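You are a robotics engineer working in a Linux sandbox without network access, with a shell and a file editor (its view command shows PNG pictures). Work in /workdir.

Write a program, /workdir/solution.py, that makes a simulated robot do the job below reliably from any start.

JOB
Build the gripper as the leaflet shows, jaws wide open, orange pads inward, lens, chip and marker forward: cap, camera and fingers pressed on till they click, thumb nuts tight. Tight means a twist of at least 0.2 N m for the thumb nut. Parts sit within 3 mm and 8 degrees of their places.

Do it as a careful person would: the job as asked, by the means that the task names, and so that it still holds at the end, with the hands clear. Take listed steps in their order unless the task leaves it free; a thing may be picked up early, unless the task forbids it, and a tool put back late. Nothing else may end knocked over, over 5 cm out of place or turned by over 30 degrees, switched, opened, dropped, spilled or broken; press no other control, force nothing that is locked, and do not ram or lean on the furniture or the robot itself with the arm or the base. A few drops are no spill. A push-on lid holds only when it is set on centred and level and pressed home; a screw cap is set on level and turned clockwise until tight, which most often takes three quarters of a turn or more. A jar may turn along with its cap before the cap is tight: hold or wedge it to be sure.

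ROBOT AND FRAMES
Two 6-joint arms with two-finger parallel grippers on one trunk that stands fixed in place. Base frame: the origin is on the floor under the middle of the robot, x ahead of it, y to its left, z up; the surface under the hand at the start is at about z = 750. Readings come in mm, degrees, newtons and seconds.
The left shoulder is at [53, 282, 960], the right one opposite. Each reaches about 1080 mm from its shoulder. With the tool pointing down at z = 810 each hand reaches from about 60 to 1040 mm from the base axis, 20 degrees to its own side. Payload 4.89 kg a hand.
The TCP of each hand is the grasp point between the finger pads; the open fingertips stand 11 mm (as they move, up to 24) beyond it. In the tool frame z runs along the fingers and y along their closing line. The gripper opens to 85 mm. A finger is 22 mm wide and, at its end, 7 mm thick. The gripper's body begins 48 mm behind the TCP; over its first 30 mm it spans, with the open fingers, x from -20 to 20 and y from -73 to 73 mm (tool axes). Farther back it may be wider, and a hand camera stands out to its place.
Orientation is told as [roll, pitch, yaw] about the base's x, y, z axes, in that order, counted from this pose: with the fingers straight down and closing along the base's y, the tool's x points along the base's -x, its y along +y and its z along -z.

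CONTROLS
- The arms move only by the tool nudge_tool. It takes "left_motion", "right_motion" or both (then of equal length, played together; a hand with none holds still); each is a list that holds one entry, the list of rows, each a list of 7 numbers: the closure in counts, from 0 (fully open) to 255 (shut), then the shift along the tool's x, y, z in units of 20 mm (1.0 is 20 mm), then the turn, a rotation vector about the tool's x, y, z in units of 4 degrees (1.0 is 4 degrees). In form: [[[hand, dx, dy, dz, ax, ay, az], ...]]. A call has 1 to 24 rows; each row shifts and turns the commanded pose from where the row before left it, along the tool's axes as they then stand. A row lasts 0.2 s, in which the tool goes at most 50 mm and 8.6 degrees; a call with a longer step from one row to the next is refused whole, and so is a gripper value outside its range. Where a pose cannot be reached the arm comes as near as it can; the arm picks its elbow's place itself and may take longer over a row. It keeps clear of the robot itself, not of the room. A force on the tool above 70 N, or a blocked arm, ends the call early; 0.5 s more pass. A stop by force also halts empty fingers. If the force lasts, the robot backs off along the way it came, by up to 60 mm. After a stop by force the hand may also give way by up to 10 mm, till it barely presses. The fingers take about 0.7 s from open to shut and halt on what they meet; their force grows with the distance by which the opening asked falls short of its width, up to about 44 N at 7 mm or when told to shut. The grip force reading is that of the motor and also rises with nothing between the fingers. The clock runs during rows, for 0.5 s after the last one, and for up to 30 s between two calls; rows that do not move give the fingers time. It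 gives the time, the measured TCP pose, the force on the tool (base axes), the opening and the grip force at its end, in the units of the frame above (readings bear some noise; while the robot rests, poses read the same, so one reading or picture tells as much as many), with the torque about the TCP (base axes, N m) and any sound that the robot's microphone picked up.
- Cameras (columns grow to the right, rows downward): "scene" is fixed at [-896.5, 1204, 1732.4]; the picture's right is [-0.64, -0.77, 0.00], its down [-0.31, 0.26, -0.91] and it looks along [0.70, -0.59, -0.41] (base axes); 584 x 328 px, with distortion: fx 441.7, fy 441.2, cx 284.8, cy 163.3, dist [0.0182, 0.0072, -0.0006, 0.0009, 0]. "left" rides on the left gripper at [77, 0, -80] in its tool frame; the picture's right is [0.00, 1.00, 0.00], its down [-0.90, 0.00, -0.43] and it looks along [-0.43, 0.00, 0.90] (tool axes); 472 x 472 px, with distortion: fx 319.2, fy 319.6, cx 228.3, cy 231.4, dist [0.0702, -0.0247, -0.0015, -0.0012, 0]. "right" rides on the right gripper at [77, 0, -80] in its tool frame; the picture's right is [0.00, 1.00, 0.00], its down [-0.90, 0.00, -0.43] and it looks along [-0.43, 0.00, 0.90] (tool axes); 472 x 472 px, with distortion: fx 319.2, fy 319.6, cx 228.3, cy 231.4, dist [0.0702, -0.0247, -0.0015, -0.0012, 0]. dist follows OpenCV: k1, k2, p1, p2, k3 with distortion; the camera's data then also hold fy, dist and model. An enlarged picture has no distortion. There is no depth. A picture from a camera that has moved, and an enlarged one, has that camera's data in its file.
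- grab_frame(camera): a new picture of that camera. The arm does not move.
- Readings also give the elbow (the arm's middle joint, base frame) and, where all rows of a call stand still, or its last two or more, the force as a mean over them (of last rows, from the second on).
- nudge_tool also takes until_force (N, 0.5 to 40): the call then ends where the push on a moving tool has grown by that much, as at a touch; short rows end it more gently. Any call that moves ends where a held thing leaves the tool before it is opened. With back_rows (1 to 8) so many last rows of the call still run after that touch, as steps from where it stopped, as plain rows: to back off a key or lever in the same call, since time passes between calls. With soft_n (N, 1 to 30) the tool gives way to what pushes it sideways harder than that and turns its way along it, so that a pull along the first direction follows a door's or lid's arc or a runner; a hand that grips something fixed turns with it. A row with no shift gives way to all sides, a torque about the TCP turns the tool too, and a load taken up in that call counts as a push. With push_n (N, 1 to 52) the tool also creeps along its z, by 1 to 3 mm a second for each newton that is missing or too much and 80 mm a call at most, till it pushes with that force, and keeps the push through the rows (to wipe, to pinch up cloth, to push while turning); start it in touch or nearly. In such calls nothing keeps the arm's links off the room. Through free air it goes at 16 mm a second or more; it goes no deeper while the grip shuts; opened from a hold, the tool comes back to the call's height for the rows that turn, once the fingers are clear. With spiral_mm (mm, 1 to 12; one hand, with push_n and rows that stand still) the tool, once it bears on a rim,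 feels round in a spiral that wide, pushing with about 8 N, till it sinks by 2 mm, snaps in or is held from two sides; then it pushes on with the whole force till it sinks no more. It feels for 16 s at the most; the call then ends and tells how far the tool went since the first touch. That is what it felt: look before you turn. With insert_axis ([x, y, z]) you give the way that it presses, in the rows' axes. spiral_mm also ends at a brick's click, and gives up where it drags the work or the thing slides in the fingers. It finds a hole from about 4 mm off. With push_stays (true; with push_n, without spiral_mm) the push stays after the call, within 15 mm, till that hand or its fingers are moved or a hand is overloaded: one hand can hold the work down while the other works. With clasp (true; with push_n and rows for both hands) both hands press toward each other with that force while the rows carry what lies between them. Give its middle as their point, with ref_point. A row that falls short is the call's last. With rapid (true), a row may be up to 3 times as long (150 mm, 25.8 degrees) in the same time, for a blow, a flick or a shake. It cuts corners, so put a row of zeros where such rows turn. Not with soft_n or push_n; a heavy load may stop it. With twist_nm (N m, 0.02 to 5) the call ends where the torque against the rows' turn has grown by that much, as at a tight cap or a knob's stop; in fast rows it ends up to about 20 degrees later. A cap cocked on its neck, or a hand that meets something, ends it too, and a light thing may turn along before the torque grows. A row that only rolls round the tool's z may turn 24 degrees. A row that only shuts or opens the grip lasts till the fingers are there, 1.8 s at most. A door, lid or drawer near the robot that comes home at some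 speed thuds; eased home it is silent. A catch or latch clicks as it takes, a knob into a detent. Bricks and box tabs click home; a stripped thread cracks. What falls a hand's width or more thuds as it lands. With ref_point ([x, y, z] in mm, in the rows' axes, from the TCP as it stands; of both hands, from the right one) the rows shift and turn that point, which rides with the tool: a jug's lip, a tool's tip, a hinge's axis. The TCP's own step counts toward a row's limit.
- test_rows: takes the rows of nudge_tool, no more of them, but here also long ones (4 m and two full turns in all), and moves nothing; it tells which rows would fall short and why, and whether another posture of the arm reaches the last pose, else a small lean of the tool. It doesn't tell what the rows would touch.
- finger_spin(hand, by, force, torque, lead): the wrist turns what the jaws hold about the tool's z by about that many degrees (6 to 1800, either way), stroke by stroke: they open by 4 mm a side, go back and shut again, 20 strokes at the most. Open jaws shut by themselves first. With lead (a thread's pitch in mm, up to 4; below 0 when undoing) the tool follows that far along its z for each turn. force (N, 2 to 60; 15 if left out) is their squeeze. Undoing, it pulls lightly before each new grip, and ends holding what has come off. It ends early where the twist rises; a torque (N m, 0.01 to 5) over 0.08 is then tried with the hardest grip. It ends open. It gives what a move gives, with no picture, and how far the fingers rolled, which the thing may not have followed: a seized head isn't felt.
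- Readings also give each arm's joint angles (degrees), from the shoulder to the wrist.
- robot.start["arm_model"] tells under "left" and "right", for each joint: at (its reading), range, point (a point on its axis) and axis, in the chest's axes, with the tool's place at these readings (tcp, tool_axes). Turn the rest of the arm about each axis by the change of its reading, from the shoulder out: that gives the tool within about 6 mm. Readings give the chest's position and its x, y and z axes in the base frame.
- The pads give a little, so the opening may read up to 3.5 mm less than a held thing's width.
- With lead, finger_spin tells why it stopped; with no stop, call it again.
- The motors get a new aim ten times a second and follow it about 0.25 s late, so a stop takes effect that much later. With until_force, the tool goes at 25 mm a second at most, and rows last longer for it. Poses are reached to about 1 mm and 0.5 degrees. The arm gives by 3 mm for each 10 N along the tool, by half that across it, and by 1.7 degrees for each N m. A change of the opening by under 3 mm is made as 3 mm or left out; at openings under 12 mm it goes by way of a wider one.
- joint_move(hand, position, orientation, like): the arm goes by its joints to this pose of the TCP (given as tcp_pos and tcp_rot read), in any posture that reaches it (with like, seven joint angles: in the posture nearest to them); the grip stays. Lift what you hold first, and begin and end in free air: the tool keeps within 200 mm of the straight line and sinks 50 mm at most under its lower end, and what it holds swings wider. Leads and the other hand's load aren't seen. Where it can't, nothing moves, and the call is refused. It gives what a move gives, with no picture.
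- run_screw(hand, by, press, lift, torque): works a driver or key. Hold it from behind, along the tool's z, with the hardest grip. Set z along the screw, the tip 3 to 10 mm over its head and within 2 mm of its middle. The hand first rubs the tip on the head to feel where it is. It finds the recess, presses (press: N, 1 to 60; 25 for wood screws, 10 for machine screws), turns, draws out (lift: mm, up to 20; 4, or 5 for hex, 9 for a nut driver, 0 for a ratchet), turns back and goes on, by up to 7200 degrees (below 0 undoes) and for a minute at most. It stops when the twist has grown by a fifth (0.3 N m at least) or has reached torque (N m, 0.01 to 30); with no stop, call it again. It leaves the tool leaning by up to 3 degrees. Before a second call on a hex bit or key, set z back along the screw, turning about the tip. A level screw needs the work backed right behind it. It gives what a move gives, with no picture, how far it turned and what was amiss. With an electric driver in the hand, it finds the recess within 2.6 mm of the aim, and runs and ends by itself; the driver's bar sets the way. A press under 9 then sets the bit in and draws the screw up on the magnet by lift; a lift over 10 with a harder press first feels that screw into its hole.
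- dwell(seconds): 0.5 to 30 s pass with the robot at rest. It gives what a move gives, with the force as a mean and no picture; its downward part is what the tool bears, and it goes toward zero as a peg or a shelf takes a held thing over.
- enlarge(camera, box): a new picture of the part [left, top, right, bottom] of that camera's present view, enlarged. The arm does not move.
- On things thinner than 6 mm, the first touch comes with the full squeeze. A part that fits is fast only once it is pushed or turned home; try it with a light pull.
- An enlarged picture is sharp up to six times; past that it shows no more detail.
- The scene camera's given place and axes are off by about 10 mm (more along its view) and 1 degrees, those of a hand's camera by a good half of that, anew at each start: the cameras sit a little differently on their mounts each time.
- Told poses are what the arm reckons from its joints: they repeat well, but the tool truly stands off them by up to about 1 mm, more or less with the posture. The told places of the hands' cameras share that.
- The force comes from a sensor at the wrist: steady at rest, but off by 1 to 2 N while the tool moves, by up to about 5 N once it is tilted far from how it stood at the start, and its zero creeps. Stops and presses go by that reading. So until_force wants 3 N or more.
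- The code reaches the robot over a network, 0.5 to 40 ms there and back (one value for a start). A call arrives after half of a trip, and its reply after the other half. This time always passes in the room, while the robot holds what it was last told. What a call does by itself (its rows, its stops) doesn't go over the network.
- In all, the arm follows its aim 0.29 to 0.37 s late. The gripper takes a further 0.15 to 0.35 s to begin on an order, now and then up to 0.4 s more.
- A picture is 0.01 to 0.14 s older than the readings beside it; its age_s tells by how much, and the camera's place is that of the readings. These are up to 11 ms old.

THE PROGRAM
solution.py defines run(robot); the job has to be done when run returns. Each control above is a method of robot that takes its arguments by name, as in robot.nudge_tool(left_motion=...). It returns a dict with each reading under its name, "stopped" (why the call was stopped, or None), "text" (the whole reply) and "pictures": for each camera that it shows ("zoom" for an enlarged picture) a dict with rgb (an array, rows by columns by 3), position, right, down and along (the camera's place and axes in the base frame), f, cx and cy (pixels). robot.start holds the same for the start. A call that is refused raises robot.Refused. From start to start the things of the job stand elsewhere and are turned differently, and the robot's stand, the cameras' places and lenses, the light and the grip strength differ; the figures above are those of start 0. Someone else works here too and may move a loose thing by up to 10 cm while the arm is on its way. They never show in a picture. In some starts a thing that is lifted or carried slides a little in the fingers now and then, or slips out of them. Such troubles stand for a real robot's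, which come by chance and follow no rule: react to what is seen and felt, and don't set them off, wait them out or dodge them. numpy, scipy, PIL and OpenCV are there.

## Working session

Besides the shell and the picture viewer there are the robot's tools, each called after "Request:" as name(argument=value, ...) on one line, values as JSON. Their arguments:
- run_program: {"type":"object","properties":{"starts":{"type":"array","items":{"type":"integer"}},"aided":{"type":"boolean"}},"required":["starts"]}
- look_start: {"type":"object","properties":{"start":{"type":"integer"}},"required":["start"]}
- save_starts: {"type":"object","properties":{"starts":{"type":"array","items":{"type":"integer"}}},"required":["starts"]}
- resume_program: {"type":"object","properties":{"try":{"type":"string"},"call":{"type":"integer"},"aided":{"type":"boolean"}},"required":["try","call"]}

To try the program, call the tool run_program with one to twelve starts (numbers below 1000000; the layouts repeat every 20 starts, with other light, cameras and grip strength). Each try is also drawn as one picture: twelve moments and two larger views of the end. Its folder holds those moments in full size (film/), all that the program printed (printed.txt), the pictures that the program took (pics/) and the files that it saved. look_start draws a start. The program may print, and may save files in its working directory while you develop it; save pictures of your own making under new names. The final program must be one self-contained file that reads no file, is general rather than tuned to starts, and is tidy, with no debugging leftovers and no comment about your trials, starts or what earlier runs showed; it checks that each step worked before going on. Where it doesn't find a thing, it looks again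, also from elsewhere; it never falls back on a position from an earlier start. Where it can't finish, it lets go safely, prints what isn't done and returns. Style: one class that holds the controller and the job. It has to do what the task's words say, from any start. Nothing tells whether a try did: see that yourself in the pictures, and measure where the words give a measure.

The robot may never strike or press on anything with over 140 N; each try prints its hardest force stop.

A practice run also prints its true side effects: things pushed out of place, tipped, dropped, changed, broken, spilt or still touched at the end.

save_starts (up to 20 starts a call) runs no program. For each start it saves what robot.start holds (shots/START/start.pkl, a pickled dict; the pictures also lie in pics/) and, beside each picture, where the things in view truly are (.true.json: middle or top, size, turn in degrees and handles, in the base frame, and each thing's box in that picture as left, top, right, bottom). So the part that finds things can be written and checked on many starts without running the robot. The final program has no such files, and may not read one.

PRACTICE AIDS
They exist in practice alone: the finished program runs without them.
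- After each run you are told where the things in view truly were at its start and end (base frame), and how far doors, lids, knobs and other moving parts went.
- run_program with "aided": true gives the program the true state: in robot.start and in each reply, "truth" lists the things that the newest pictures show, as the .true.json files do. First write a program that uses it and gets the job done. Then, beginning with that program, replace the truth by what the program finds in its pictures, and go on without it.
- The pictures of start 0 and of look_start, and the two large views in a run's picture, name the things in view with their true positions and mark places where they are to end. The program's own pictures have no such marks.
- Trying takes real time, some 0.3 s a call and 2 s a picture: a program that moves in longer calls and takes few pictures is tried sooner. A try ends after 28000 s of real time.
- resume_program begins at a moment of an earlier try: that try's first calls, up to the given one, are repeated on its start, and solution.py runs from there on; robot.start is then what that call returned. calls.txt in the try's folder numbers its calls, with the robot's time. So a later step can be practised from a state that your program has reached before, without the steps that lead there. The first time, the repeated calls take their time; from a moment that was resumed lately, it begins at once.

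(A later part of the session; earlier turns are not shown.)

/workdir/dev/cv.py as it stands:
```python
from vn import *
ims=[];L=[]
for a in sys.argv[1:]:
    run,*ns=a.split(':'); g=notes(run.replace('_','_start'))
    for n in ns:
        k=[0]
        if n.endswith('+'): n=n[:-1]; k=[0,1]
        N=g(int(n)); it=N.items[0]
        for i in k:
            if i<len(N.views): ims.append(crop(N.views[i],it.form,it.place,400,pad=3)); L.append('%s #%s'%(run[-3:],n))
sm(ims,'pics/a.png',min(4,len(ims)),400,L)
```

Request:
run_program(starts=[302,309,310,311,312,313,314,319])

```text
start 302: the program ran to its end; ended at 2854 s after 1201 calls; force stops 0; side effects: none; picture: runs/022_start302/film.png
truly, at the start (base frame, mm): gripper body middle [590.0, -78.0, 789.0], turned -146.0 degrees; gear motor middle [557.0, 376.0, 777.0], turned -120.0 degrees; pinion gear middle [652.0, 323.0, 764.0], turned 73.0 degrees; gear rack middle [738.0, 365.0, 773.0], turned 25.0 degrees; guide roller middle [514.0, 289.0, 758.0], turned -94.0 degrees; cover strip middle [522.0, -294.0, 762.0], turned -43.0 degrees; rubber fingertip middle [504.0, -410.0, 761.0], turned -85.0 degrees; gear rack middle [576.0, 96.0, 771.0], turned 83.0 degrees; guide roller middle [640.0, 271.0, 764.0], turned 153.0 degrees; cover strip middle [626.0, -292.0, 763.0], turned -90.0 degrees; rubber fingertip middle [603.0, -422.0, 774.0], turned 175.0 degrees; marker tile middle [680.0, -410.0, 785.0], turned -90.0 degrees; driver card middle [738.0, -410.0, 785.0], turned -90.0 degrees; shaft cap middle [662.0, 179.0, 765.0], turned -92.0 degrees; thumb nut middle [728.0, 296.0, 765.0], turned -65.0 degrees; gripper finger middle [790.0, -399.0, 761.0], turned -157.0 degrees
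truly, at the end (base frame, mm): gripper body middle [590.0, -78.0, 789.0], turned -146.0 degrees; gear rack middle [569.0, -100.0, 812.0], turned -146.0 degrees; cover strip middle [609.0, -107.0, 814.0], turned 34.0 degrees; rubber fingertip middle [504.0, -410.0, 761.0], turned -85.0 degrees; gear rack middle [608.0, -51.0, 812.0], turned 34.0 degrees; cover strip middle [567.0, -46.0, 814.0], turned 34.0 degrees; rubber fingertip middle [603.0, -422.0, 774.0], turned 175.0 degrees; marker tile middle [680.0, -410.0, 785.0], turned -90.0 degrees; driver card middle [738.0, -410.0, 785.0], turned -90.0 degrees; thumb nut middle [567.0, -45.0, 826.0], turned -116.0 degrees; gripper finger middle [790.0, -399.0, 761.0], turned -157.0 degrees; thumb nut middle [609.0, -106.0, 826.0], turned -167.0 degrees; gripper finger middle [710.0, -363.0, 769.0], turned 20.0 degrees; wrist camera middle [793.0, -342.0, 760.0], turned -162.0 degrees; grey plug middle [528.0, -670.0, 765.0], turned -90.0 degrees; grey plug middle [528.0, -718.0, 765.0], turned -90.0 degrees
Trouble with the camera: the camera cannot be reached
Trouble with the camera: no camera is in sight
Trouble with the camera: no camera is in sight
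Trouble with the camera: no camera is in sight
Trouble with the camera: no camera is in sight
Trouble with the camera: no camera is in sight
Trouble with the camera: no camera is in sight
Trouble with the camera: the camera cannot be reached
Trouble with the camera: there is no room to look from near
Trouble with the camera: no camera is in sight
Not done: camera, driver card, marker tile, left finger, right finger, left fingertip, right fingertip.
t 2854.4

start 309: the program ran to its end; ended at 1322 s after 819 calls; force stops 0; side effects: none; picture: runs/022_start309/film.png
truly, at the start (base frame, mm): gripper body middle [667.0, -30.0, 789.0], turned -139.0 degrees; gear motor middle [799.0, 268.0, 780.0], turned 59.0 degrees; pinion gear middle [589.0, 248.0, 764.0], turned -111.0 degrees; gear rack middle [702.0, 293.0, 774.0], turned 100.0 degrees; guide roller middle [597.0, 353.0, 764.0], turned -97.0 degrees; cover strip middle [812.0, -274.0, 763.0], turned 67.0 degrees; rubber fingertip middle [584.0, -215.0, 774.0], turned -158.0 degrees; gear rack middle [675.0, 186.0, 774.0], turned -89.0 degrees; guide roller middle [634.0, 236.0, 764.0], turned 176.0 degrees; cover strip middle [674.0, -297.0, 763.0], turned -75.0 degrees; rubber fingertip middle [742.0, -327.0, 774.0], turned 116.0 degrees; marker tile middle [730.0, -391.0, 785.0], turned -90.0 degrees; driver card middle [789.0, -390.0, 785.0], turned -90.0 degrees; shaft cap middle [586.0, 175.0, 765.0], turned 130.0 degrees; thumb nut middle [782.0, 214.0, 765.0], turned -95.0 degrees; gripper finger middle [576.0, -264.0, 769.0], turned -74.0 degrees
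truly, at the end (base frame, mm): gripper body middle [667.0, -30.0, 789.0], turned -139.0 degrees; gear motor middle [665.0, -27.0, 794.0], turned -49.0 degrees; pinion gear middle [665.0, -27.0, 802.0], turned -138.0 degrees; gear rack middle [682.0, -1.0, 812.0], turned 40.0 degrees; guide roller middle [641.0, 0.0, 802.0], turned -90.0 degrees; cover strip middle [641.0, 0.0, 814.0], turned 41.0 degrees; rubber fingertip middle [624.0, -63.0, 876.0], turned -138.0 degrees; gear rack middle [648.0, -54.0, 812.0], turned -138.0 degrees; cover strip middle [689.0, -55.0, 814.0], turned 41.0 degrees; rubber fingertip middle [706.0, 6.0, 876.0], turned 41.0 degrees; marker tile middle [664.0, 44.0, 797.0], turned -140.0 degrees; driver card middle [594.0, -15.0, 797.0], turned -138.0 degrees; shaft cap middle [665.0, -27.0, 815.0], turned 111.0 degrees; thumb nut middle [641.0, 0.0, 826.0], turned -132.0 degrees; gripper finger middle [711.0, 11.0, 844.0], turned 40.0 degrees; thumb nut middle [689.0, -56.0, 826.0], turned 142.0 degrees
Trouble with the front rack: the rack has been moved
The gripper is built.
t 1322.5

start 310: the program ran to its end; ended at 1778 s after 1072 calls; force stops 0; side effects: none; picture: runs/022_start310/film.png
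truly, at the start (base frame, mm): gripper body middle [699.0, 93.0, 789.0], turned -154.0 degrees; gear motor middle [623.0, 482.0, 780.0], turned -80.0 degrees; pinion gear middle [769.0, 434.0, 764.0], turned 111.0 degrees; gear rack middle [700.0, 448.0, 774.0], turned -88.0 degrees; guide roller middle [764.0, 491.0, 764.0], turned -68.0 degrees; cover strip middle [588.0, -64.0, 761.0], turned -175.0 degrees; rubber fingertip middle [849.0, -212.0, 760.0], turned -16.0 degrees; gear rack middle [705.0, 326.0, 774.0], turned -88.0 degrees; guide roller middle [712.0, 524.0, 756.0], turned 68.0 degrees; cover strip middle [676.0, -142.0, 763.0], turned -90.0 degrees; rubber fingertip middle [686.0, -300.0, 774.0], turned -132.0 degrees; marker tile middle [730.0, -260.0, 785.0], turned -90.0 degrees; driver card middle [788.0, -260.0, 785.0], turned -90.0 degrees; shaft cap middle [647.0, 320.0, 765.0], turned -38.0 degrees; thumb nut middle [796.0, 356.0, 765.0], turned 141.0 degrees; gripper finger middle [610.0, -262.0, 769.0], turned -35.0 degrees
truly, at the end (base frame, mm): gripper body middle [699.0, 93.0, 789.0], turned -154.0 degrees; gear motor middle [698.0, 96.0, 794.0], turned -154.0 degrees; pinion gear middle [698.0, 96.0, 802.0], turned 26.0 degrees; gear rack middle [721.0, 119.0, 812.0], turned 26.0 degrees; cover strip middle [714.0, 62.0, 814.0], turned -154.0 degrees; rubber fingertip middle [650.0, 73.0, 876.0], turned -155.0 degrees; gear rack middle [675.0, 75.0, 812.0], turned -154.0 degrees; cover strip middle [682.0, 129.0, 814.0], turned -154.0 degrees; rubber fingertip middle [746.0, 120.0, 876.0], turned 25.0 degrees; marker tile middle [714.0, 164.0, 797.0], turned -154.0 degrees; driver card middle [633.0, 127.0, 797.0], turned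 -154.0 degrees; shaft cap middle [698.0, 96.0, 815.0], turned -97.0 degrees; thumb nut middle [682.0, 129.0, 826.0], turned 97.0 degrees; gripper finger middle [752.0, 123.0, 844.0], turned 25.0 degrees; thumb nut middle [714.0, 63.0, 826.0], turned 180.0 degrees; gripper finger middle [644.0, 70.0, 844.0], turned -154.0 degrees
Trouble with the front cover: the cover was stopped or lost on its way: stopped in row 7 (right hand): the held thing left the tool; the commanded pose is now the measured one
Trouble with the driver card: the card was stopped or lost on its way: stopped in row 8 (right hand): the held thing left the tool; the commanded pose is now the measured one
The gripper is built.
t 1778.0

start 311: the program ran to its end; ended at 1328 s after 859 calls; force stops 0; side effects: none; picture: runs/022_start311/film.png
truly, at the start (base frame, mm): gripper body middle [607.0, -28.0, 789.0], turned -32.0 degrees; gear motor middle [551.0, 357.0, 777.0], turned -80.0 degrees; pinion gear middle [590.0, 226.0, 764.0], turned -76.0 degrees; gear rack middle [661.0, 293.0, 774.0], turned -86.0 degrees; guide roller middle [749.0, 258.0, 764.0], turned -163.0 degrees; cover strip middle [547.0, -230.0, 763.0], turned -104.0 degrees; rubber fingertip middle [506.0, -337.0, 760.0], turned -25.0 degrees; gear rack middle [756.0, 339.0, 774.0], turned -22.0 degrees; guide roller middle [545.0, 243.0, 764.0], turned -165.0 degrees; cover strip middle [626.0, -292.0, 763.0], turned -90.0 degrees; rubber fingertip middle [744.0, -332.0, 774.0], turned -95.0 degrees; marker tile middle [680.0, -410.0, 785.0], turned -90.0 degrees; driver card middle [738.0, -410.0, 785.0], turned -90.0 degrees; shaft cap middle [578.0, 131.0, 765.0], turned 87.0 degrees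; thumb nut middle [568.0, 295.0, 765.0], turned 78.0 degrees; gripper finger middle [690.0, -281.0, 769.0], turned -113.0 degrees
truly, at the end (base frame, mm): gripper body middle [607.0, -28.0, 789.0], turned -33.0 degrees; gear motor middle [605.0, -31.0, 794.0], turned -33.0 degrees; pinion gear middle [605.0, -31.0, 802.0], turned -28.0 degrees; gear rack middle [634.0, -38.0, 812.0], turned -33.0 degrees; guide roller middle [586.0, -62.0, 802.0], turned 164.0 degrees; cover strip middle [627.0, 0.0, 814.0], turned 147.0 degrees; rubber fingertip middle [648.0, -59.0, 876.0], turned -34.0 degrees; gear rack middle [575.0, -23.0, 812.0], turned 147.0 degrees; cover strip middle [585.0, -62.0, 814.0], turned -33.0 degrees; rubber fingertip middle [562.0, -2.0, 876.0], turned 147.0 degrees; marker tile middle [538.0, -52.0, 797.0], turned -33.0 degrees; driver card middle [613.0, -102.0, 797.0], turned -32.0 degrees; shaft cap middle [605.0, -31.0, 815.0], turned 151.0 degrees; thumb nut middle [626.0, 0.0, 826.0], turned 63.0 degrees; gripper finger middle [654.0, -62.0, 844.0], turned -33.0 degrees; thumb nut middle [586.0, -62.0, 826.0], turned 76.0 degrees
The gripper is built.
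t 1328.2

start 312: the program ran to its end; ended at 1483 s after 896 calls; force stops 0; side effects: none; picture: runs/022_start312/film.png
truly, at the start (base frame, mm): gripper body middle [704.0, 57.0, 789.0], turned 162.0 degrees; gear motor middle [622.0, 493.0, 780.0], turned -10.0 degrees; pinion gear middle [608.0, 432.0, 764.0], turned 29.0 degrees; gear rack middle [725.0, 444.0, 774.0], turned -96.0 degrees; guide roller middle [793.0, 462.0, 764.0], turned -122.0 degrees; cover strip middle [593.0, -302.0, 763.0], turned -81.0 degrees; rubber fingertip middle [719.0, -335.0, 761.0], turned -175.0 degrees; gear rack middle [669.0, 246.0, 769.0], turned 15.0 degrees; guide roller middle [777.0, 432.0, 764.0], turned -179.0 degrees; cover strip middle [676.0, -142.0, 763.0], turned -90.0 degrees; rubber fingertip middle [786.0, -201.0, 774.0], turned -156.0 degrees; marker tile middle [730.0, -260.0, 785.0], turned -90.0 degrees; driver card middle [788.0, -260.0, 785.0], turned -90.0 degrees; shaft cap middle [566.0, 265.0, 757.0], turned 159.0 degrees; thumb nut middle [792.0, 354.0, 765.0], turned -96.0 degrees; gripper finger middle [561.0, -87.0, 761.0], turned -11.0 degrees
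truly, at the end (base frame, mm): gripper body middle [704.0, 57.0, 789.0], turned 161.0 degrees; gear motor middle [705.0, 59.0, 794.0], turned -109.0 degrees; pinion gear middle [705.0, 60.0, 802.0], turned 71.0 degrees; gear rack middle [736.0, 60.0, 812.0], turned -19.0 degrees; cover strip middle [694.0, 25.0, 814.0], turned -19.0 degrees; rubber fingertip middle [655.0, 77.0, 876.0], turned 160.0 degrees; gear rack middle [674.0, 60.0, 812.0], turned 161.0 degrees; cover strip middle [717.0, 95.0, 814.0], turned 161.0 degrees; rubber fingertip middle [755.0, 44.0, 876.0], turned -19.0 degrees; marker tile middle [765.0, 98.0, 797.0], turned 161.0 degrees; driver card middle [681.0, 127.0, 797.0], turned 161.0 degrees; shaft cap middle [705.0, 59.0, 815.0], turned -140.0 degrees; thumb nut middle [717.0, 94.0, 826.0], turned -104.0 degrees; gripper finger middle [761.0, 41.0, 844.0], turned -19.0 degrees; thumb nut middle [693.0, 25.0, 826.0], turned 142.0 degrees; gripper finger middle [648.0, 79.0, 844.0], turned 161.0 degrees
Trouble with the rear cover: the right hand was stopped on its way: stopped in row 5 (right hand): the held thing left the tool; the commanded pose is now the measured one
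Trouble with the camera: the right hand was stopped on its way: stopped in row 9 (right hand): the held thing left the tool; the commanded pose is now the measured one
The gripper is built.
t 1482.5

start 313: the program ran to its end; ended at 1864 s after 1097 calls; force stops 0; side effects: none; picture: runs/022_start313/film.png
truly, at the start (base frame, mm): gripper body middle [555.0, -35.0, 789.0], turned -169.0 degrees; gear motor middle [525.0, 409.0, 780.0], turned 35.0 degrees; pinion gear middle [483.0, 282.0, 764.0], turned 117.0 degrees; gear rack middle [622.0, 414.0, 774.0], turned -61.0 degrees; guide roller middle [535.0, 340.0, 764.0], turned 114.0 degrees; cover strip middle [485.0, -261.0, 763.0], turned -81.0 degrees; rubber fingertip middle [733.0, -319.0, 766.0], turned 84.0 degrees; gear rack middle [540.0, 194.0, 774.0], turned 79.0 degrees; guide roller middle [485.0, 336.0, 764.0], turned 104.0 degrees; cover strip middle [564.0, -255.0, 763.0], turned -97.0 degrees; rubber fingertip middle [565.0, -358.0, 774.0], turned 89.0 degrees; marker tile middle [624.0, -357.0, 785.0], turned -91.0 degrees; driver card middle [683.0, -357.0, 785.0], turned -91.0 degrees; shaft cap middle [710.0, 334.0, 765.0], turned -38.0 degrees; thumb nut middle [684.0, 275.0, 765.0], turned -92.0 degrees; gripper finger middle [702.0, -419.0, 765.0], turned 104.0 degrees
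truly, at the end (base frame, mm): gripper body middle [555.0, -35.0, 789.0], turned -169.0 degrees; gear motor middle [554.0, -32.0, 794.0], turned -168.0 degrees; pinion gear middle [555.0, -32.0, 802.0], turned 13.0 degrees; gear rack middle [583.0, -16.0, 812.0], turned 11.0 degrees; cover strip middle [562.0, -68.0, 814.0], turned 11.0 degrees; rubber fingertip middle [502.0, -42.0, 876.0], turned -169.0 degrees; gear rack middle [526.0, -47.0, 812.0], turned -169.0 degrees; cover strip middle [548.0, 4.0, 814.0], turned -169.0 degrees; rubber fingertip middle [608.0, -21.0, 876.0], turned 11.0 degrees; marker tile middle [588.0, 31.0, 797.0], turned -168.0 degrees; driver card middle [499.0, 15.0, 797.0], turned -168.0 degrees; shaft cap middle [554.0, -32.0, 815.0], turned -106.0 degrees; thumb nut middle [547.0, 4.0, 826.0], turned -150.0 degrees; gripper finger middle [614.0, -20.0, 844.0], turned 11.0 degrees; thumb nut middle [562.0, -68.0, 826.0], turned -79.0 degrees; gripper finger middle [495.0, -44.0, 844.0], turned -169.0 degrees
Trouble with the motor: the motor was stopped or lost on its way: stopped in row 8 (left hand): the held thing left the tool; the commanded pose is now the measured one
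Trouble with the pinion: the pinion was stopped or lost on its way: stopped in row 7 (left hand): the held thing left the tool; the commanded pose is now the measured one
Trouble with the rear nut: the nut was stopped or lost on its way: stopped in row 8 (left hand): the held thing left the tool; the commanded pose is now the measured one
Trouble with the camera: the camera has been moved
Trouble with the marker tile: no tile is in sight
Trouble with the left finger: the right hand was stopped on its way: stopped in row 7 (right hand): the held thing left the tool; the commanded pose is now the measured one
The gripper is built.
t 1863.9

start 314: the program ran to its end; ended at 1421 s after 862 calls; force stops 0; side effects: none; picture: runs/022_start314/film.png
truly, at the start (base frame, mm): gripper body middle [474.0, -80.0, 789.0], turned -34.0 degrees; gear motor middle [434.0, 289.0, 780.0], turned -31.0 degrees; pinion gear middle [438.0, 197.0, 764.0], turned -42.0 degrees; gear rack middle [551.0, 259.0, 774.0], turned 42.0 degrees; guide roller middle [629.0, 199.0, 764.0], turned -105.0 degrees; cover strip middle [432.0, -485.0, 763.0], turned 163.0 degrees; rubber fingertip middle [520.0, -505.0, 774.0], turned 78.0 degrees; gear rack middle [528.0, 134.0, 774.0], turned 173.0 degrees; guide roller middle [640.0, 274.0, 764.0], turned 149.0 degrees; cover strip middle [526.0, -342.0, 763.0], turned -90.0 degrees; rubber fingertip middle [472.0, -402.0, 774.0], turned 170.0 degrees; marker tile middle [580.0, -460.0, 785.0], turned -90.0 degrees; driver card middle [638.0, -460.0, 785.0], turned -90.0 degrees; shaft cap middle [442.0, 62.0, 762.0], turned -51.0 degrees; thumb nut middle [605.0, 159.0, 765.0], turned 27.0 degrees; gripper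 finger middle [417.0, -404.0, 767.0], turned 133.0 degrees
truly, at the end (base frame, mm): gripper body middle [475.0, -79.0, 789.0], turned -35.0 degrees; gear motor middle [474.0, -81.0, 794.0], turned -125.0 degrees; pinion gear middle [474.0, -81.0, 802.0], turned -124.0 degrees; gear rack middle [504.0, -90.0, 812.0], turned -35.0 degrees; cover strip middle [494.0, -51.0, 814.0], turned 145.0 degrees; rubber fingertip middle [431.0, -51.0, 876.0], turned 144.0 degrees; gear rack middle [444.0, -72.0, 812.0], turned 146.0 degrees; cover strip middle [452.0, -112.0, 814.0], turned -34.0 degrees; rubber fingertip middle [517.0, -112.0, 876.0], turned -35.0 degrees; marker tile middle [405.0, -101.0, 797.0], turned -34.0 degrees; driver card middle [479.0, -153.0, 797.0], turned -35.0 degrees; shaft cap middle [474.0, -81.0, 815.0], turned -81.0 degrees; thumb nut middle [494.0, -51.0, 826.0], turned -63.0 degrees; gripper finger middle [425.0, -48.0, 844.0], turned 146.0 degrees; thumb nut middle [452.0, -112.0, 826.0], turned -38.0 degrees; gripper finger middle [523.0, -115.0, 844.0], turned -35.0 degrees
Trouble with the right finger: the right hand was stopped on its way: stopped in row 8 (right hand): the held thing left the tool; the commanded pose is now the measured one
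The gripper is built.
t 1421.3

start 319: the program ran to its end; ended at 1327 s after 802 calls; force stops 0; side effects: none; picture: runs/022_start319/film.png
truly, at the start (base frame, mm): gripper body middle [614.0, -65.0, 789.0], turned -151.0 degrees; gear motor middle [725.0, 378.0, 777.0], turned -126.0 degrees; pinion gear middle [558.0, 241.0, 764.0], turned 9.0 degrees; gear rack middle [588.0, 332.0, 774.0], turned 89.0 degrees; guide roller middle [645.0, 205.0, 764.0], turned -9.0 degrees; cover strip middle [522.0, -344.0, 761.0], turned -104.0 degrees; rubber fingertip middle [768.0, -427.0, 774.0], turned -168.0 degrees; gear rack middle [671.0, 100.0, 772.0], turned 139.0 degrees; guide roller middle [748.0, 259.0, 764.0], turned -1.0 degrees; cover strip middle [626.0, -292.0, 763.0], turned -90.0 degrees; rubber fingertip middle [602.0, -397.0, 774.0], turned 99.0 degrees; marker tile middle [680.0, -410.0, 785.0], turned -90.0 degrees; driver card middle [738.0, -410.0, 785.0], turned -90.0 degrees; shaft cap middle [801.0, 160.0, 760.0], turned 79.0 degrees; thumb nut middle [742.0, 221.0, 765.0], turned -89.0 degrees; gripper finger middle [585.0, -491.0, 760.0], turned 9.0 degrees
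truly, at the end (base frame, mm): gripper body middle [614.0, -65.0, 789.0], turned -152.0 degrees; gear motor middle [612.0, -63.0, 794.0], turned 120.0 degrees; pinion gear middle [612.0, -63.0, 802.0], turned -60.0 degrees; gear rack middle [590.0, -85.0, 812.0], turned -151.0 degrees; guide roller middle [630.0, -95.0, 802.0], turned -5.0 degrees; cover strip middle [630.0, -95.0, 814.0], turned -152.0 degrees; rubber fingertip middle [565.0, -88.0, 876.0], turned -152.0 degrees; gear rack middle [633.0, -40.0, 812.0], turned 28.0 degrees; guide roller middle [595.0, -30.0, 802.0], turned -44.0 degrees; cover strip middle [595.0, -30.0, 814.0], turned 28.0 degrees; rubber fingertip middle [658.0, -38.0, 876.0], turned 27.0 degrees; marker tile middle [626.0, 7.0, 797.0], turned -152.0 degrees; driver card middle [546.0, -34.0, 797.0], turned -152.0 degrees; shaft cap middle [612.0, -63.0, 815.0], turned -162.0 degrees; thumb nut middle [595.0, -30.0, 826.0], turned -144.0 degrees; gripper finger middle [559.0, -91.0, 844.0], turned -151.0 degrees
The gripper is built.
t 1326.8
```

```bash
cd /workdir; awk '/===== camera/,0' runs/022_start302/log.txt | grep -v "  base\|  carrier\|clear \|body again" | cut -c1-190 | head -48
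```

```text
===== camera 517 848.8 cpu 139
@517
525/862 inspect camera 0.26 0.39 [ 799.87 -350.95  786.71] 44.50 floor 0.99 #77
525/862 TROUBLE RuntimeError('the camera cannot be reached') 
559/927 stock fin60 fin56 tip52 tip41 car29 | [(742, -432, 0.33) (511, -427, 0.3) (676, -401, 0.38) (811, -381, 0.58) (814, 98, 0.3)] 
@559
566/961 on body 0.16 [558.34 -98.51 835.13] #79
572/999 inspect camera 0.29 0.29 [ 797.99 -345.59  774.57] 60.29 floor -2.62 #80
578/1017 inspect camera 0.19 0.11 [ 675.79 -405.16  803.04] 6.36 floor 0.15 #81
585/1035 inspect camera 0.18 0.19 [397.69 377.9  764.77] 96.90 floor -3.01 #82
592/1064 inspect camera 0.17 0.30 [ 794.55 -343.28  759.33] 79.30 floor -2.26 #83
598/1081 inspect camera 0.16 0.13 [ 726.47 -465.55  762.19] 84.82 floor -6.86 #84
604/1099 inspect camera 0.15 0.19 [ 504.66 -407.26  790.61] 20.26 floor -1.80 #85
604/1099 TROUBLE RuntimeError('no camera is in sight') 
639/1148 stock fin59 fin58 tip53 car36 tip40 | [(672, -413, 0.36) (811, -383, 0.49)] 
@639
646/1187 on body 0.16 [562.59 -90.73 854.92] #87
653/1228 inspect camera 0.17 0.20 [446.64 285.56 793.75] 10.67 floor -1.01 #88
659/1255 inspect camera 0.14 0.26 [853.25 103.45 759.51] 89.13 floor -4.87 #89
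666/1283 inspect camera 0.13 0.13 [ 508.82 -406.38  793.03] 2.86 floor -1.44 #90
672/1302 inspect camera 0.12 0.18 [ 517.76 -276.31  786.7 ] 48.17 floor -4.49 #91
679/1332 inspect camera 0.12 0.21 [522.06 318.76 782.22] 54.89 floor -5.52 #92
686/1360 inspect camera 0.11 0.09 [ 604.74 -463.92  803.69] 7.93 floor 0.69 #93
686/1360 TROUBLE RuntimeError('no camera is in sight') 
721/1399 stock fin55 fin51 tip59 tip37 car28 | [(741, -431, 0.38) (673, -411, 0.4) (813, -382, 0.53)] 
@721
728/1435 on body 0.13 [566.68 -82.37 833.95] #95
735/1478 inspect camera 0.17 0.20 [778.35 129.22 803.19] 0.74 floor 1.25 #96
741/1502 inspect camera 0.14 0.21 [579.91  -3.94 793.02] 2.30 floor -1.36 #97
747/1534 inspect camera 0.12 0.39 [875.54  66.45 795.48] 11.86 floor 0.73 #98
751/1571   touch 3 [-0.16 -0.74 -2.65 -0.  0.1  0.2 ] [1.10 -0.10 0.80] shift [-64.67  26.79   0.  ] 
753/1576   drag [-64.8 26.7 -3.4 -0.  -0.  0. ] None [0.80 -0.20 0.80] 
@754
761/1586 inspect camera 0.39 0.22 [844.74  89.19 792.04] 2.40 floor -2.19 #99
761/1586 TROUBLE RuntimeError('no camera is in sight') 
796/1637 stock fin57 fin57 tip54 car36 tip39 til33 | [(812, -384, 0.53) (812, 98, 0.3)] 
@796
803/1673 on body 0.15 [562.68 -90.89 847.93] #101
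810/1713 inspect camera 0.13 0.16 [571.95 366.1  792.62] 35.37 floor -5.05 #102
816/1740 inspect camera 0.13 0.29 [875.99 212.39 757.16] 87.81 floor -5.09 #103
824/1768 inspect camera 0.13 0.10 [ 692.19 -465.    764.37] 71.95 floor -6.11 #104
830/1783 inspect camera 0.12 0.20 [ 942.94 -630.95  793.46] 3.78 floor -1.05 #105
837/1813 inspect camera 0.12 0.20 [523.87 309.83 787.96] 38.68 floor -0.55 #106
843/1837 inspect camera 0.11 0.15 [726.79 113.39 778.3 ] 92.15 floor 1.23 #107
843/1837 TROUBLE RuntimeError('no camera is in sight') 
878/1892 stock fin62 fin55 tip43 car35 tip36 til30 | [(739, -432, 0.34) (812, -383, 0.53) (814, 97, 0.3)] 
@878
885/1927 on body 0.15 [566.87 -84.28 832.58] #109
```

```bash
cd /workdir && sed -n 1,200p src/b_parts.py
```

```text
# ------------------------------------------------------------------ the parts
# Each stands on its own origin with z up, as it does in the finished gripper.
# The body's x runs along the racks and its front, with the card holders, faces -y.

HALVES = np.eye(4), turned('z', 180)


def body_shape():
    solids = [rod(68, 0, 14, 'steel'), box(-85, 85, -52, 52, 14, 22, 'grey', 0.4),
              box(-10.6, 10.6, 52, 73.6, 24, 46, 'black', 0.4)]
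    for half, side in product(HALVES, (1, -1)):
        solids += [box(21.7, 45, 13.2 * side, 21.7 * side, 22, 46, 'grey', 0.4, half),
                   box(26.3, 85, 29.4 * side, 52 * side, 46, 59, 'grey', 0.4, half),
                   peg(2.5, 59, 66, 'steel', half @ pose((45, 37 * side, 0)))]
    for half in HALVES:
        solids += [box(-85, 85, 21.7, 52, 22, 46, 'grey', 0.4, half), box(45, 85, -21.7, 21.7, 22, 46, 'grey', 0.4, half),
                   box(76, 85, -29.4, 29.4, 46, 59, 'grey', 0.4, half), box(50, 76, -12.4, -9.7, 46, 50, 'grey', 0.4, half),
                   peg(3, 46, 78, 'steel', half @ pose((0, 37, 0)))]
    for holder in pose((-45, 0, 0)), pose((45, 0, 0)):
        solids.append(box(-24.8, 24.8, -60.9, -52, 14, 20, 'black', 0.4, holder))
        for side in 1, -1:
            solids += [box(20.75 * side, 24.8 * side, -60.9, -52, 20, 46, 'black', 0.4, holder),
                       box(16.8 * side, 20.75 * side, -60.9, -57.8, 20, 46, 'black', 0.4, holder)]
    return shape(solids, [box(-6.45, 6.45, 56.55, 69.45, 30, 46)], 1.5)


def motor_shape():
    outline = [(i * a, j * b) for i, j in product((1, -1), repeat=2) for a, b in ((21, 17.6), (17.6, 21))]
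    return shape([prism(outline, 0, 5, 'steel', 0.3), prism(outline, 5, 19, 'black'), prism(outline, 19, 24, 'steel', 0.3),
                  box(-4, 4, -4, 4, 24, 36.5, 'steel', 0.3), peg(3, 36.5, 45, 'steel')])


def roller_shape():
    return shape([rod(7.9, 0, 12.4, 'steel', 0.3)], [rod(3.3, 0, 12.4)], 0.7)


def pinion_shape():
    tooth = [(10, -1.57), (14.6, -1.57), (17.3, -0.5), (17.3, 0.5), (14.6, 1.57), (10, 1.57)]
    teeth = [prism(tooth, 0, 12, 'gold', 0, turned('z', 30 * k)) for k in range(12)]
    return shape([rod(11.6, 0, 12, 'gold')] + teeth, [box(-4.6, 4.6, -4.6, 4.6, 0, 12)])


def rack_shape():
    tooth = [(-2.7, 18.4), (2.7, 18.4), (0.67, 12.8), (-0.67, 12.8)]
    teeth = [prism(tooth, 0, 12, 'beige', 0, pose((7.854 * k - 74.77, 0, 0))) for k in range(8)]
    return shape([box(-77, 12, 18.4, 28.3, 0, 12, 'beige', 0.4), box(-12, 12, -9, 18.4, 0, 12, 'beige', 0.4),
                  box(-6, 6, -6, 6, 12, 32, 'beige', 1.0)] + teeth)


def cover_shape():
    holes = [rod(radius, 0, 9.8, at=pose((x, 0, 0))) for radius, x in ((3.3, -45), (3.9, 0), (3.3, 45))]
    return shape([box(-60, 60, -14, 14, 0, 9.8, 'black', 0.3)], holes)


def cap_shape():
    return shape([rod(10.5, 0, 7, 'red', 0.3), rod(10.5, 7, 14, 'red', 1.5)], [rod(3.25, 0, 10.5)], 0.7)


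def nut_shape():
    return shape([rod(13.3, 5, 15, 'gold'), rod(8, 0, 5, 'gold')], [rod(3.2, 0, 15)], 0.7)


def camera_shape():
    lens = rod(8, 10, 16, 'black', 0.3, pose((0, 0, 75), turned('x', 90)[:3, :3]))
    return shape([box(-6, 6, -6, 6, 0, 62, 'black', 0.4), box(-17, 17, -10, 10, 62, 88, 'white', 2.5), lens])


def plate(colour):
    outline = [(-17.5, 0), (17.5, 0), (20, 2.5), (20, 54), (-20, 54), (-20, 2.5)]
    return prism(outline, -2, 2, colour, 0.3, turned('x', 90))


def tile_shape():
    return shape([plate('yellow'), box(-15, 15, -2.1, -2, 20.5, 50.5, 'white'), box(-12, 12, -2.2, -2.1, 23.5, 47.5, 'print')])


def card_shape():
    return shape([plate('green'), box(-8, 8, -4.5, -2, 26, 42, 'black'), box(-13, 2, -4.8, -2, 11, 19, 'steel')])


def finger_shape():
    outline = [(-11, 21.4), (11, 21.4), (11, 26.8), (1, 52), (-17, 52), (-17, 44)]
    return shape([box(-11, 11, -11, 11, 0, 21.4, 'blue', 0.8), prism(outline, -11, 11, 'blue', 0.8, turned('x', 90)),
                  box(-12, -4, -7, 7, 52, 72, 'blue', 1.0)], [box(-6.5, 6.5, -6.5, 6.5, 0, 21)])


def tip_shape():
    return shape([box(-8.4, 8.4, -11.4, 11.4, 0, 21, 'black', 0.6), box(-8.4, 8.4, -11.3, 11.3, 21, 31.8, 'black', 2),
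                  box(-11.7, -8.4, -10.5, 10.5, 1, 32, 'orange', 0.3), box(-8.4, -4, -10.5, 10.5, 31.8, 32, 'orange')],
                 [box(-4.5, 4.5, -7.5, 7.5, 0, 20)], 0.7)


def stand_shape():
    return shape([box(-10.6, 10.6, -10.6, 10.6, 0, 14, 'black', 0.4)], [box(-6.6, 6.6, -6.6, 6.6, 0, 14)])


@lru_cache(None)
def rails_shape():
    """The rails on the mat between which a card stands."""
    return shape([box(-15, 15, 2.6 * side, 7.5 * side, 0, 11, 'black') for side in (1, -1)], spacing=2)


def mat_shape():
    return shape([box(-120, 120, -120, 120, 0, 8, 'mat')], spacing=4)


@lru_cache(None)
def jaw_shape():
    """One finger of the robot, from the middle of its pad's end; the pad faces -y."""
    knuckle = [(0, -37.5), (14, -36), (31, -45), (31, -64), (0, -64)]
    return shape([box(-11, 11, 0, 7, -37.5, 0, 'pad', 0.5), box(-7.5, 7.5, 7, 13.5, -37.5, -5, 'black'),
                  solid([(x, y, z) for x in (-15, 15) for y, z in knuckle], 'black')])


@lru_cache(None)
def palm_shape():
    """The rest of the hand, with its camera and the wrist, in the tool frame."""
    links = [solid(apply(half, [(x, y, z) for x in (-15, 15) for y, z in ((28, -22), (28, -48), (66, -48))])) for half in HALVES]
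    return shape(links + [box(-20, 20, -73, 73, -90, -48), box(-64, 0, -22, 22, -130, -76), rod(42, -330, -78),
                          box(0, 100, -22, 22, -125, -66)], spacing=6)


def turns(count, flips=False):
    """The poses that leave a part looking the same: turns about z, and maybe the same upside down."""
    return [turned('z', 360 * k / count) @ turned('x', flip) for k in range(count) for flip in ((0, 180) if flips else (0,))]


def leaning(*angles):
    return [(np.sin(a), 0, np.cos(a)) for a in np.radians(angles)]


SIDES = [(1, 0, 0), (-1, 0, 0), (0, 1, 0), (0, -1, 0)]
AXES = SIDES + [(0, 0, 1), (0, 0, -1)]


def across(*bearings):
    return [(np.cos(a), np.sin(a), 0) for a in np.radians(bearings)]


@lru_cache(None)
def kind(name):
    """A kind of thing: its shape, its symmetries, and which of its ways may point up when it lies about."""
    build, symmetries, rests = {
        'body': (body_shape, turns(1), leaning(0)),
        'mat': (mat_shape, turns(4), leaning(0)),
        'stand': (stand_shape, turns(4), leaning(0)),
        'motor': (motor_shape, turns(4), leaning(0, 90, 145)),
        'roller': (roller_shape, turns(24, True), leaning(0, 40, 90)),
        'pinion': (pinion_shape, turns(4, True), leaning(0, 30)),
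        'rack': (rack_shape, turns(1), leaning(0) + [(0, -1, 0), (0.3, 0.3, -1), (0, 1, 0)]),
        'cover': (cover_shape, turns(2, True), leaning(0) + [(0, 1, 0)]),
        'cap': (cap_shape, turns(24), leaning(0, 25, 45, 90, 140, 180)),
        'nut': (nut_shape, turns(24), leaning(0, 25, 45, 90, 140, 180)),
        'camera': (camera_shape, turns(1), SIDES[:2] + [(0, 1, 0.15), (0, -1, 0.06)] + leaning(0)),
        'tile': (tile_shape, turns(1), leaning(0) + SIDES[2:]),
        'card': (card_shape, turns(1), leaning(0) + SIDES[2:]),
        'finger': (finger_shape, turns(1), SIDES[2:] + [(1, 0, 0.2), (-1, 0, 0.3)] + leaning(0)),
        'tip': (tip_shape, turns(1), leaning(0, 180, 45, -45) + SIDES + [(0, 1, 1), (0, -1, 1)]),
    }[name]
    form = build()
    centre = pose(UP * form.middle[2])
    return Record(form=form, symmetries=[centre @ turn @ inverse(centre) for turn in symmetries], rests=unit(rests),
                  usual=4 if name in ('camera', 'finger') else 1, round=len(symmetries) >= 24, fixed=name in ('body', 'mat'))


def flipped(axis, height):
    return pose(UP * height) @ turned(axis, 180) @ pose(-UP * height)


# Other poses of a part that a picture may be taken for.
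LOOK_ALIKES = {
    'rack': [pose((7.854, 0, 0)), pose((-7.854, 0, 0))],
    'cap': [flipped('x', 7)],
    'nut': [flipped('x', 7.5), flipped('x', 10)],
    'camera': [turned('z', yaw) for yaw in (90, 180, 270)],
    'tile': [flipped(axis, 27) for axis in 'xyz'],
    'card': [flipped(axis, 27) for axis in 'xyz'],
    'tip': [flipped('x', 16)]}

PLATES = 'tile', 'card'

# Where a part can be held, the best way first: the point between the pads, their closing line and the width.
PLATE_HOLDS = ([((0, 0, 50), (0, 1, 0), 4)] + [((0, y, z), (1, 0, 0), 40) for z in (44, 20) for y in (1.5, -1.5)]
               + [((0, y, 27), UP, 54) for y in (1.5, -1.5)] + [((x, 0, z), (0, 1, 0), 4) for x, z in ((16, 44), (-16, 44), (0, 4))])
HOLDS = {
    'motor': [((0, 0, 16), (0, 1, 0), 42)],
    'roller': [((0, 0, 6.2), (0, 1, 0), 15.8), ((0, 0, 6.2), UP, 12.4)],
    'pinion': [((0, 0, 6), line, 33.7) for line in across(15, 45, 75)] + [((0, 0, 6), UP, 12)],
    'rack': [((0, 0, 22), (0, 1, 0), 12), ((0, 0, 22), (1, 0, 0), 12), ((0, 4, 6), (1, 0, 0), 24), ((0, 9.65, 6), (0, 1, 0), 37.3),
             ((-30, 20.5, 6), (0, 1, 0), 15.5), ((-30, 23, 6), UP, 12)],
    'cover': [((x, 0, 4.9), (0, 1, 0), 28) for x in (0, 20)] + [((20, 0, 4.9), UP, 9.8), ((48, 0, 4.9), (0, 1, 0), 28)],
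    'cap': [((0, 0, 7), (0, 1, 0), 21), ((0, 0, 7), UP, 14)],
    'nut': [((0, 0, 10), (0, 1, 0), 26.6), ((0, 0, 7.5), UP, 15)],
    'camera': [((0, 0, 76), (1, 0, 0), 34), ((0, -3, 76), (0, 1, 0), 26)]
              + [((0, 0, z), line, 12) for z in (45, 18) for line in across(0, 90)],
    'tile': PLATE_HOLDS,
    'card': PLATE_HOLDS,
    'finger': [((-5, 0, 42), (0, 1, 0), 22), ((-8, 0, 63), (1, 0, 0), 8), ((0, 0, 12), (1, 0, 0), 22),
               ((-3.7, 0, 36), unit((3, 0, 1)), 22.3)],
    'tip': [((0, 0, 18), (0, 1, 0), 22.8), ((-1.65, 0, 18), (1, 0, 0), 20.1)]}
```

```bash
cd /workdir && python3 dev/cv.py 022_302:77+ 022_302:80+:83+:98+; sed -n 200,330p src/c_vision2.py; grep -m3 stock runs/022_start302/log.txt | cut -c1-400
```

```text
def rested(form, place, mats):
    return lifted(place, -height_over_floor(apply(place, form.edges.point), mats))


def sharpest(views, point):
    """The three views, each from another place, that show a point best."""
    best = []
    for view in sorted(views, key=lambda view: np.linalg.norm(view.pose[:3, 3] - point) / view.f):
        if shows(view, project(view, point), 12) and all(gap(view.pose, other.pose)[0] > 10 for other in best):
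            best.append(view)
    return best[:3]


def find(name, plans, views, mats=(), within=np.inf, tries=6, hiders=(), taken=(), wanted=0):
    """The best fits of a kind of part to the views, from guesses in the ground plans that lie on nothing taken.

    The search goes on beyond so many tries while fewer good fits than wanted have turned up.
    """
    form, fits, good, tried = kind(name).form, [], [], []
    trust = (10, 10, 0.5, 0.1, 0.1, 10) if kind(name).fixed else (6, 15)
    for _, place in sorted((guess for plan in plans for guess in guesses(plan, name, within)), key=lambda guess: -guess[0]):
        if len(tried) >= (tries if len(good) >= wanted else 70):
            break
        guess = Record(form=form, place=rested(form, place, mats))
        if (any(overlap(guess, other) > 0.6 for other in list(taken) + good * (len(tried) >= tries))
                or any(np.all(np.less(mismatch(name, guess.place, other), (5, 20))) for other in tried)):
            continue
        tried.append(guess.place)
        fit = appraised(sharpest(views, middle_of(guess)), name, guess.place, (2.5, 1.5, 1, 0.6, 0.4), hiders, mats,
                        trust=trust, play=0.4, limit=250)
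        fits.append(fit)
        if fit.merit > 0.4 and all(overlap(fit, other) < 0.4 for other in good):
            good.append(fit)
    return sorted(fits, key=lambda fit: -fit.merit)


def body_among(squares):
    """The body, roughly, from the wide pictures of the middle of the table."""
    fits = [fit for square in squares if abs(square.place[1]) < 300
            for fit in find('body', [ground_plan(square.wide, (*square.place, TABLE + 50), 250)], [square.wide], tries=4)]
    if not fits:
        raise RuntimeError('the body is not in sight')
    return best_of(fits)


def tried_out(name, views, point, mats, hiders):
    """The best fit of a kind of part at a point, begun from every way that it may lie there."""
    form = kind(name).form
    lyings = np.vstack([thinned(np.array(template.poses), 12) for template in templates(name)])
    return best_of(appraised(views, name, rested(form, pose(point) @ lying, mats), (3, 2, 1.2, 0.7, 0.4), hiders, mats,
                             trust=(6, 15), limit=150) for lying in lyings)


def fallen(name, views, point, half, levels, hiders):
    """Fits of a kind of part that may lie any way up at one of the levels, near a point. The first view is from above."""
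    form, fits = kind(name).form, []
    plans = [ground_plan(views[0], (*point[:2], TABLE + level + 8), half, TABLE + level) for level in levels]
    likely = sorted((guess for plan in plans for guess in guesses(plan, name, tumbled=True)), key=lambda guess: -guess[0])
    for _, place in likely[:40 * len(levels)]:
        ray = unit(views[0].pose[:3, 3] - apply(place, form.middle))
        place = slid(views, form, place, np.outer(np.arange(-20, 21, 1.5), ray)).place
        fits.append(appraised(views, name, place, (3, 2, 1.2, 0.7, 0.4), hiders, trust=(6, 15), limit=200))
    return sorted(fits, key=lambda fit: -fit.merit)


def shared_points(a, b):
    """The points above the table that two pictures share, from their features."""
    finder = cv2.SIFT_create()
    (keys_a, looks_a), (keys_b, looks_b) = (finder.detectAndCompute(view.rgb, None) for view in (a, b))
    if min(len(keys_a), len(keys_b)) < 2:
        return np.zeros((0, 3))
    pairs = [best for best, second in cv2.BFMatcher().knnMatch(looks_a, looks_b, k=2) if best.distance < 0.8 * second.distance]
    eye_a, eye_b = a.pose[:3, 3], b.pose[:3, 3]
    ray_a = unit(on_level(a, np.reshape([keys_a[pair.queryIdx].pt for pair in pairs], (-1, 2)), TABLE) - eye_a)
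    ray_b = unit(on_level(b, np.reshape([keys_b[pair.trainIdx].pt for pair in pairs], (-1, 2)), TABLE) - eye_b)
    normal = np.cross(ray_a, ray_b)
    met = eye_a + ray_a * (dot(np.cross(eye_b - eye_a, ray_b), normal) / (dot(normal, normal) + 1e-9))[:, None]
    return met[(np.abs(unit(normal) @ (eye_b - eye_a)) < 3) & (np.abs(met[:, 2] - TABLE - 200) < 180)]


def leaflet_board(views):
    """The leaning board with the leaflet, as a list of obstacles."""
    points = np.vstack([shared_points(a, b) for a, b in zip(views, views[1:])])
    if len(points) < 30:
        return []
    a, b, c = points[np.random.default_rng(0).integers(len(points), size=(3, 500))]
    normals = unit(np.cross(b - a, c - a))
    on_plane = (np.abs(points @ normals.T - dot(normals, a)) < 4) & (np.abs(normals[:, 0]) > 0.5)
    points = points[on_plane[:, on_plane.sum(0).argmax()]]
    if len(points) < 30:
        return []
    middle = points.mean(0)
    back = np.linalg.svd(points - middle)[2][2]
    back *= np.sign(back[0])
    side = unit(np.cross(UP, back))
    place = pose(middle, np.c_[back, side, np.cross(back, side)])
    local = np.sort(apply(inverse(place), points), axis=0)
    form = shape([box(0, 120, local[1, 1] - 40, local[-2, 1] + 40, (TABLE - 5 - middle[2]) / place[2, 2], local[-2, 2] + 40)], spacing=40)
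    return [Record(name='leaflet', form=form, place=place)]


def outlines(view, things, mats, margin):
    """A mask over the things in a picture and along the rims of the mats, wider than these by a margin in pixels."""
    mask = np.zeros(view.tone.shape[:2], np.uint8)
    for thing in things + view.hiders:
        cv2.fillConvexPoly(mask, cv2.convexHull(np.int32(project(view, apply(thing.place, thing.form.corners)))), 1)
    for mat, z in product(mats, (0, 4, 8)):
        rim = np.c_[ring(120 * 2 ** 0.5, 8)[1::2], np.full(4, z)]
        cv2.polylines(mask, [np.int32(project(view, apply(mat.place, rim)))], True, 1)
    return cv2.dilate(mask, np.ones((int(2 * margin) | 1,) * 2, np.uint8))


def strays(views, things, mats, middle, half):
    """The spots in a rectangle where the pictures show something small that is none of the things."""
    axes = [np.arange(-reach, reach) + centre for centre, reach in zip(middle, half)]
    floor = np.stack(np.meshgrid(*axes, TABLE + 8), axis=-1)[:, :, 0]
    edges, seen = np.zeros((2, *floor.shape[:2]), np.float32)
    for view in views:
        scale, pixels = view.f / (view.pose[2, 3] - TABLE), np.float32([project(view, row) for row in floor])
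        tone = cv2.GaussianBlur(sample(view.tone, pixels), (0, 0), np.sqrt(max(0.1, 2.5 - 0.8 / scale ** 2)))
        power = sum(dot(slope, slope) for slope in (cv2.Sobel(tone, cv2.CV_32F, k, 1 - k) / 8 for k in (0, 1)))
        unknown = shows(view, pixels) & (sample(outlines(view, things, mats, 2.5 * scale), pixels) == 0)
        edges += unknown * power / (power + 0.04 ** 2)
        seen += unknown
    busy = cv2.GaussianBlur(edges / np.maximum(seen, 2), (0, 0), 5)
    beside = [np.roll(busy, way, (0, 1)) + np.roll(busy, -way, (0, 1)) for way in ring(25, 24)[:12].astype(int)]
    lone = busy - np.max(beside, axis=0) / 2
    peaks = (lone == cv2.dilate(lone, np.ones((31, 31), np.uint8))) & (lone > 0.1)
    return [Record(point=point, merit=merit) for point, merit in zip(floor[peaks], lone[peaks])]
67/90 stock cov69 fin57 fin56 rac52 cap77 rac49 cov45 tip57 nut61 rol62 nut53 mot39 pin47 car32 tip34 rol30 | [(740, -431, 0.36) (673, -410, 0.39) (519, -407, 0.35) (498, -402, 0.43) (812, -383, 0.51) (537, -272, 0.32) (514, 287, 0.44) (717, 306, 0.34) (594, 365, 0.3)] 
559/927 stock fin60 fin56 tip52 tip41 car29 | [(742, -432, 0.33) (511, -427, 0.3) (676, -401, 0.38) (811, -381, 0.58) (814, 98, 0.3)] 
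639/1148 stock fin59 fin58 tip53 car36 tip40 | [(672, -413, 0.36) (811, -383, 0.49)] 
```

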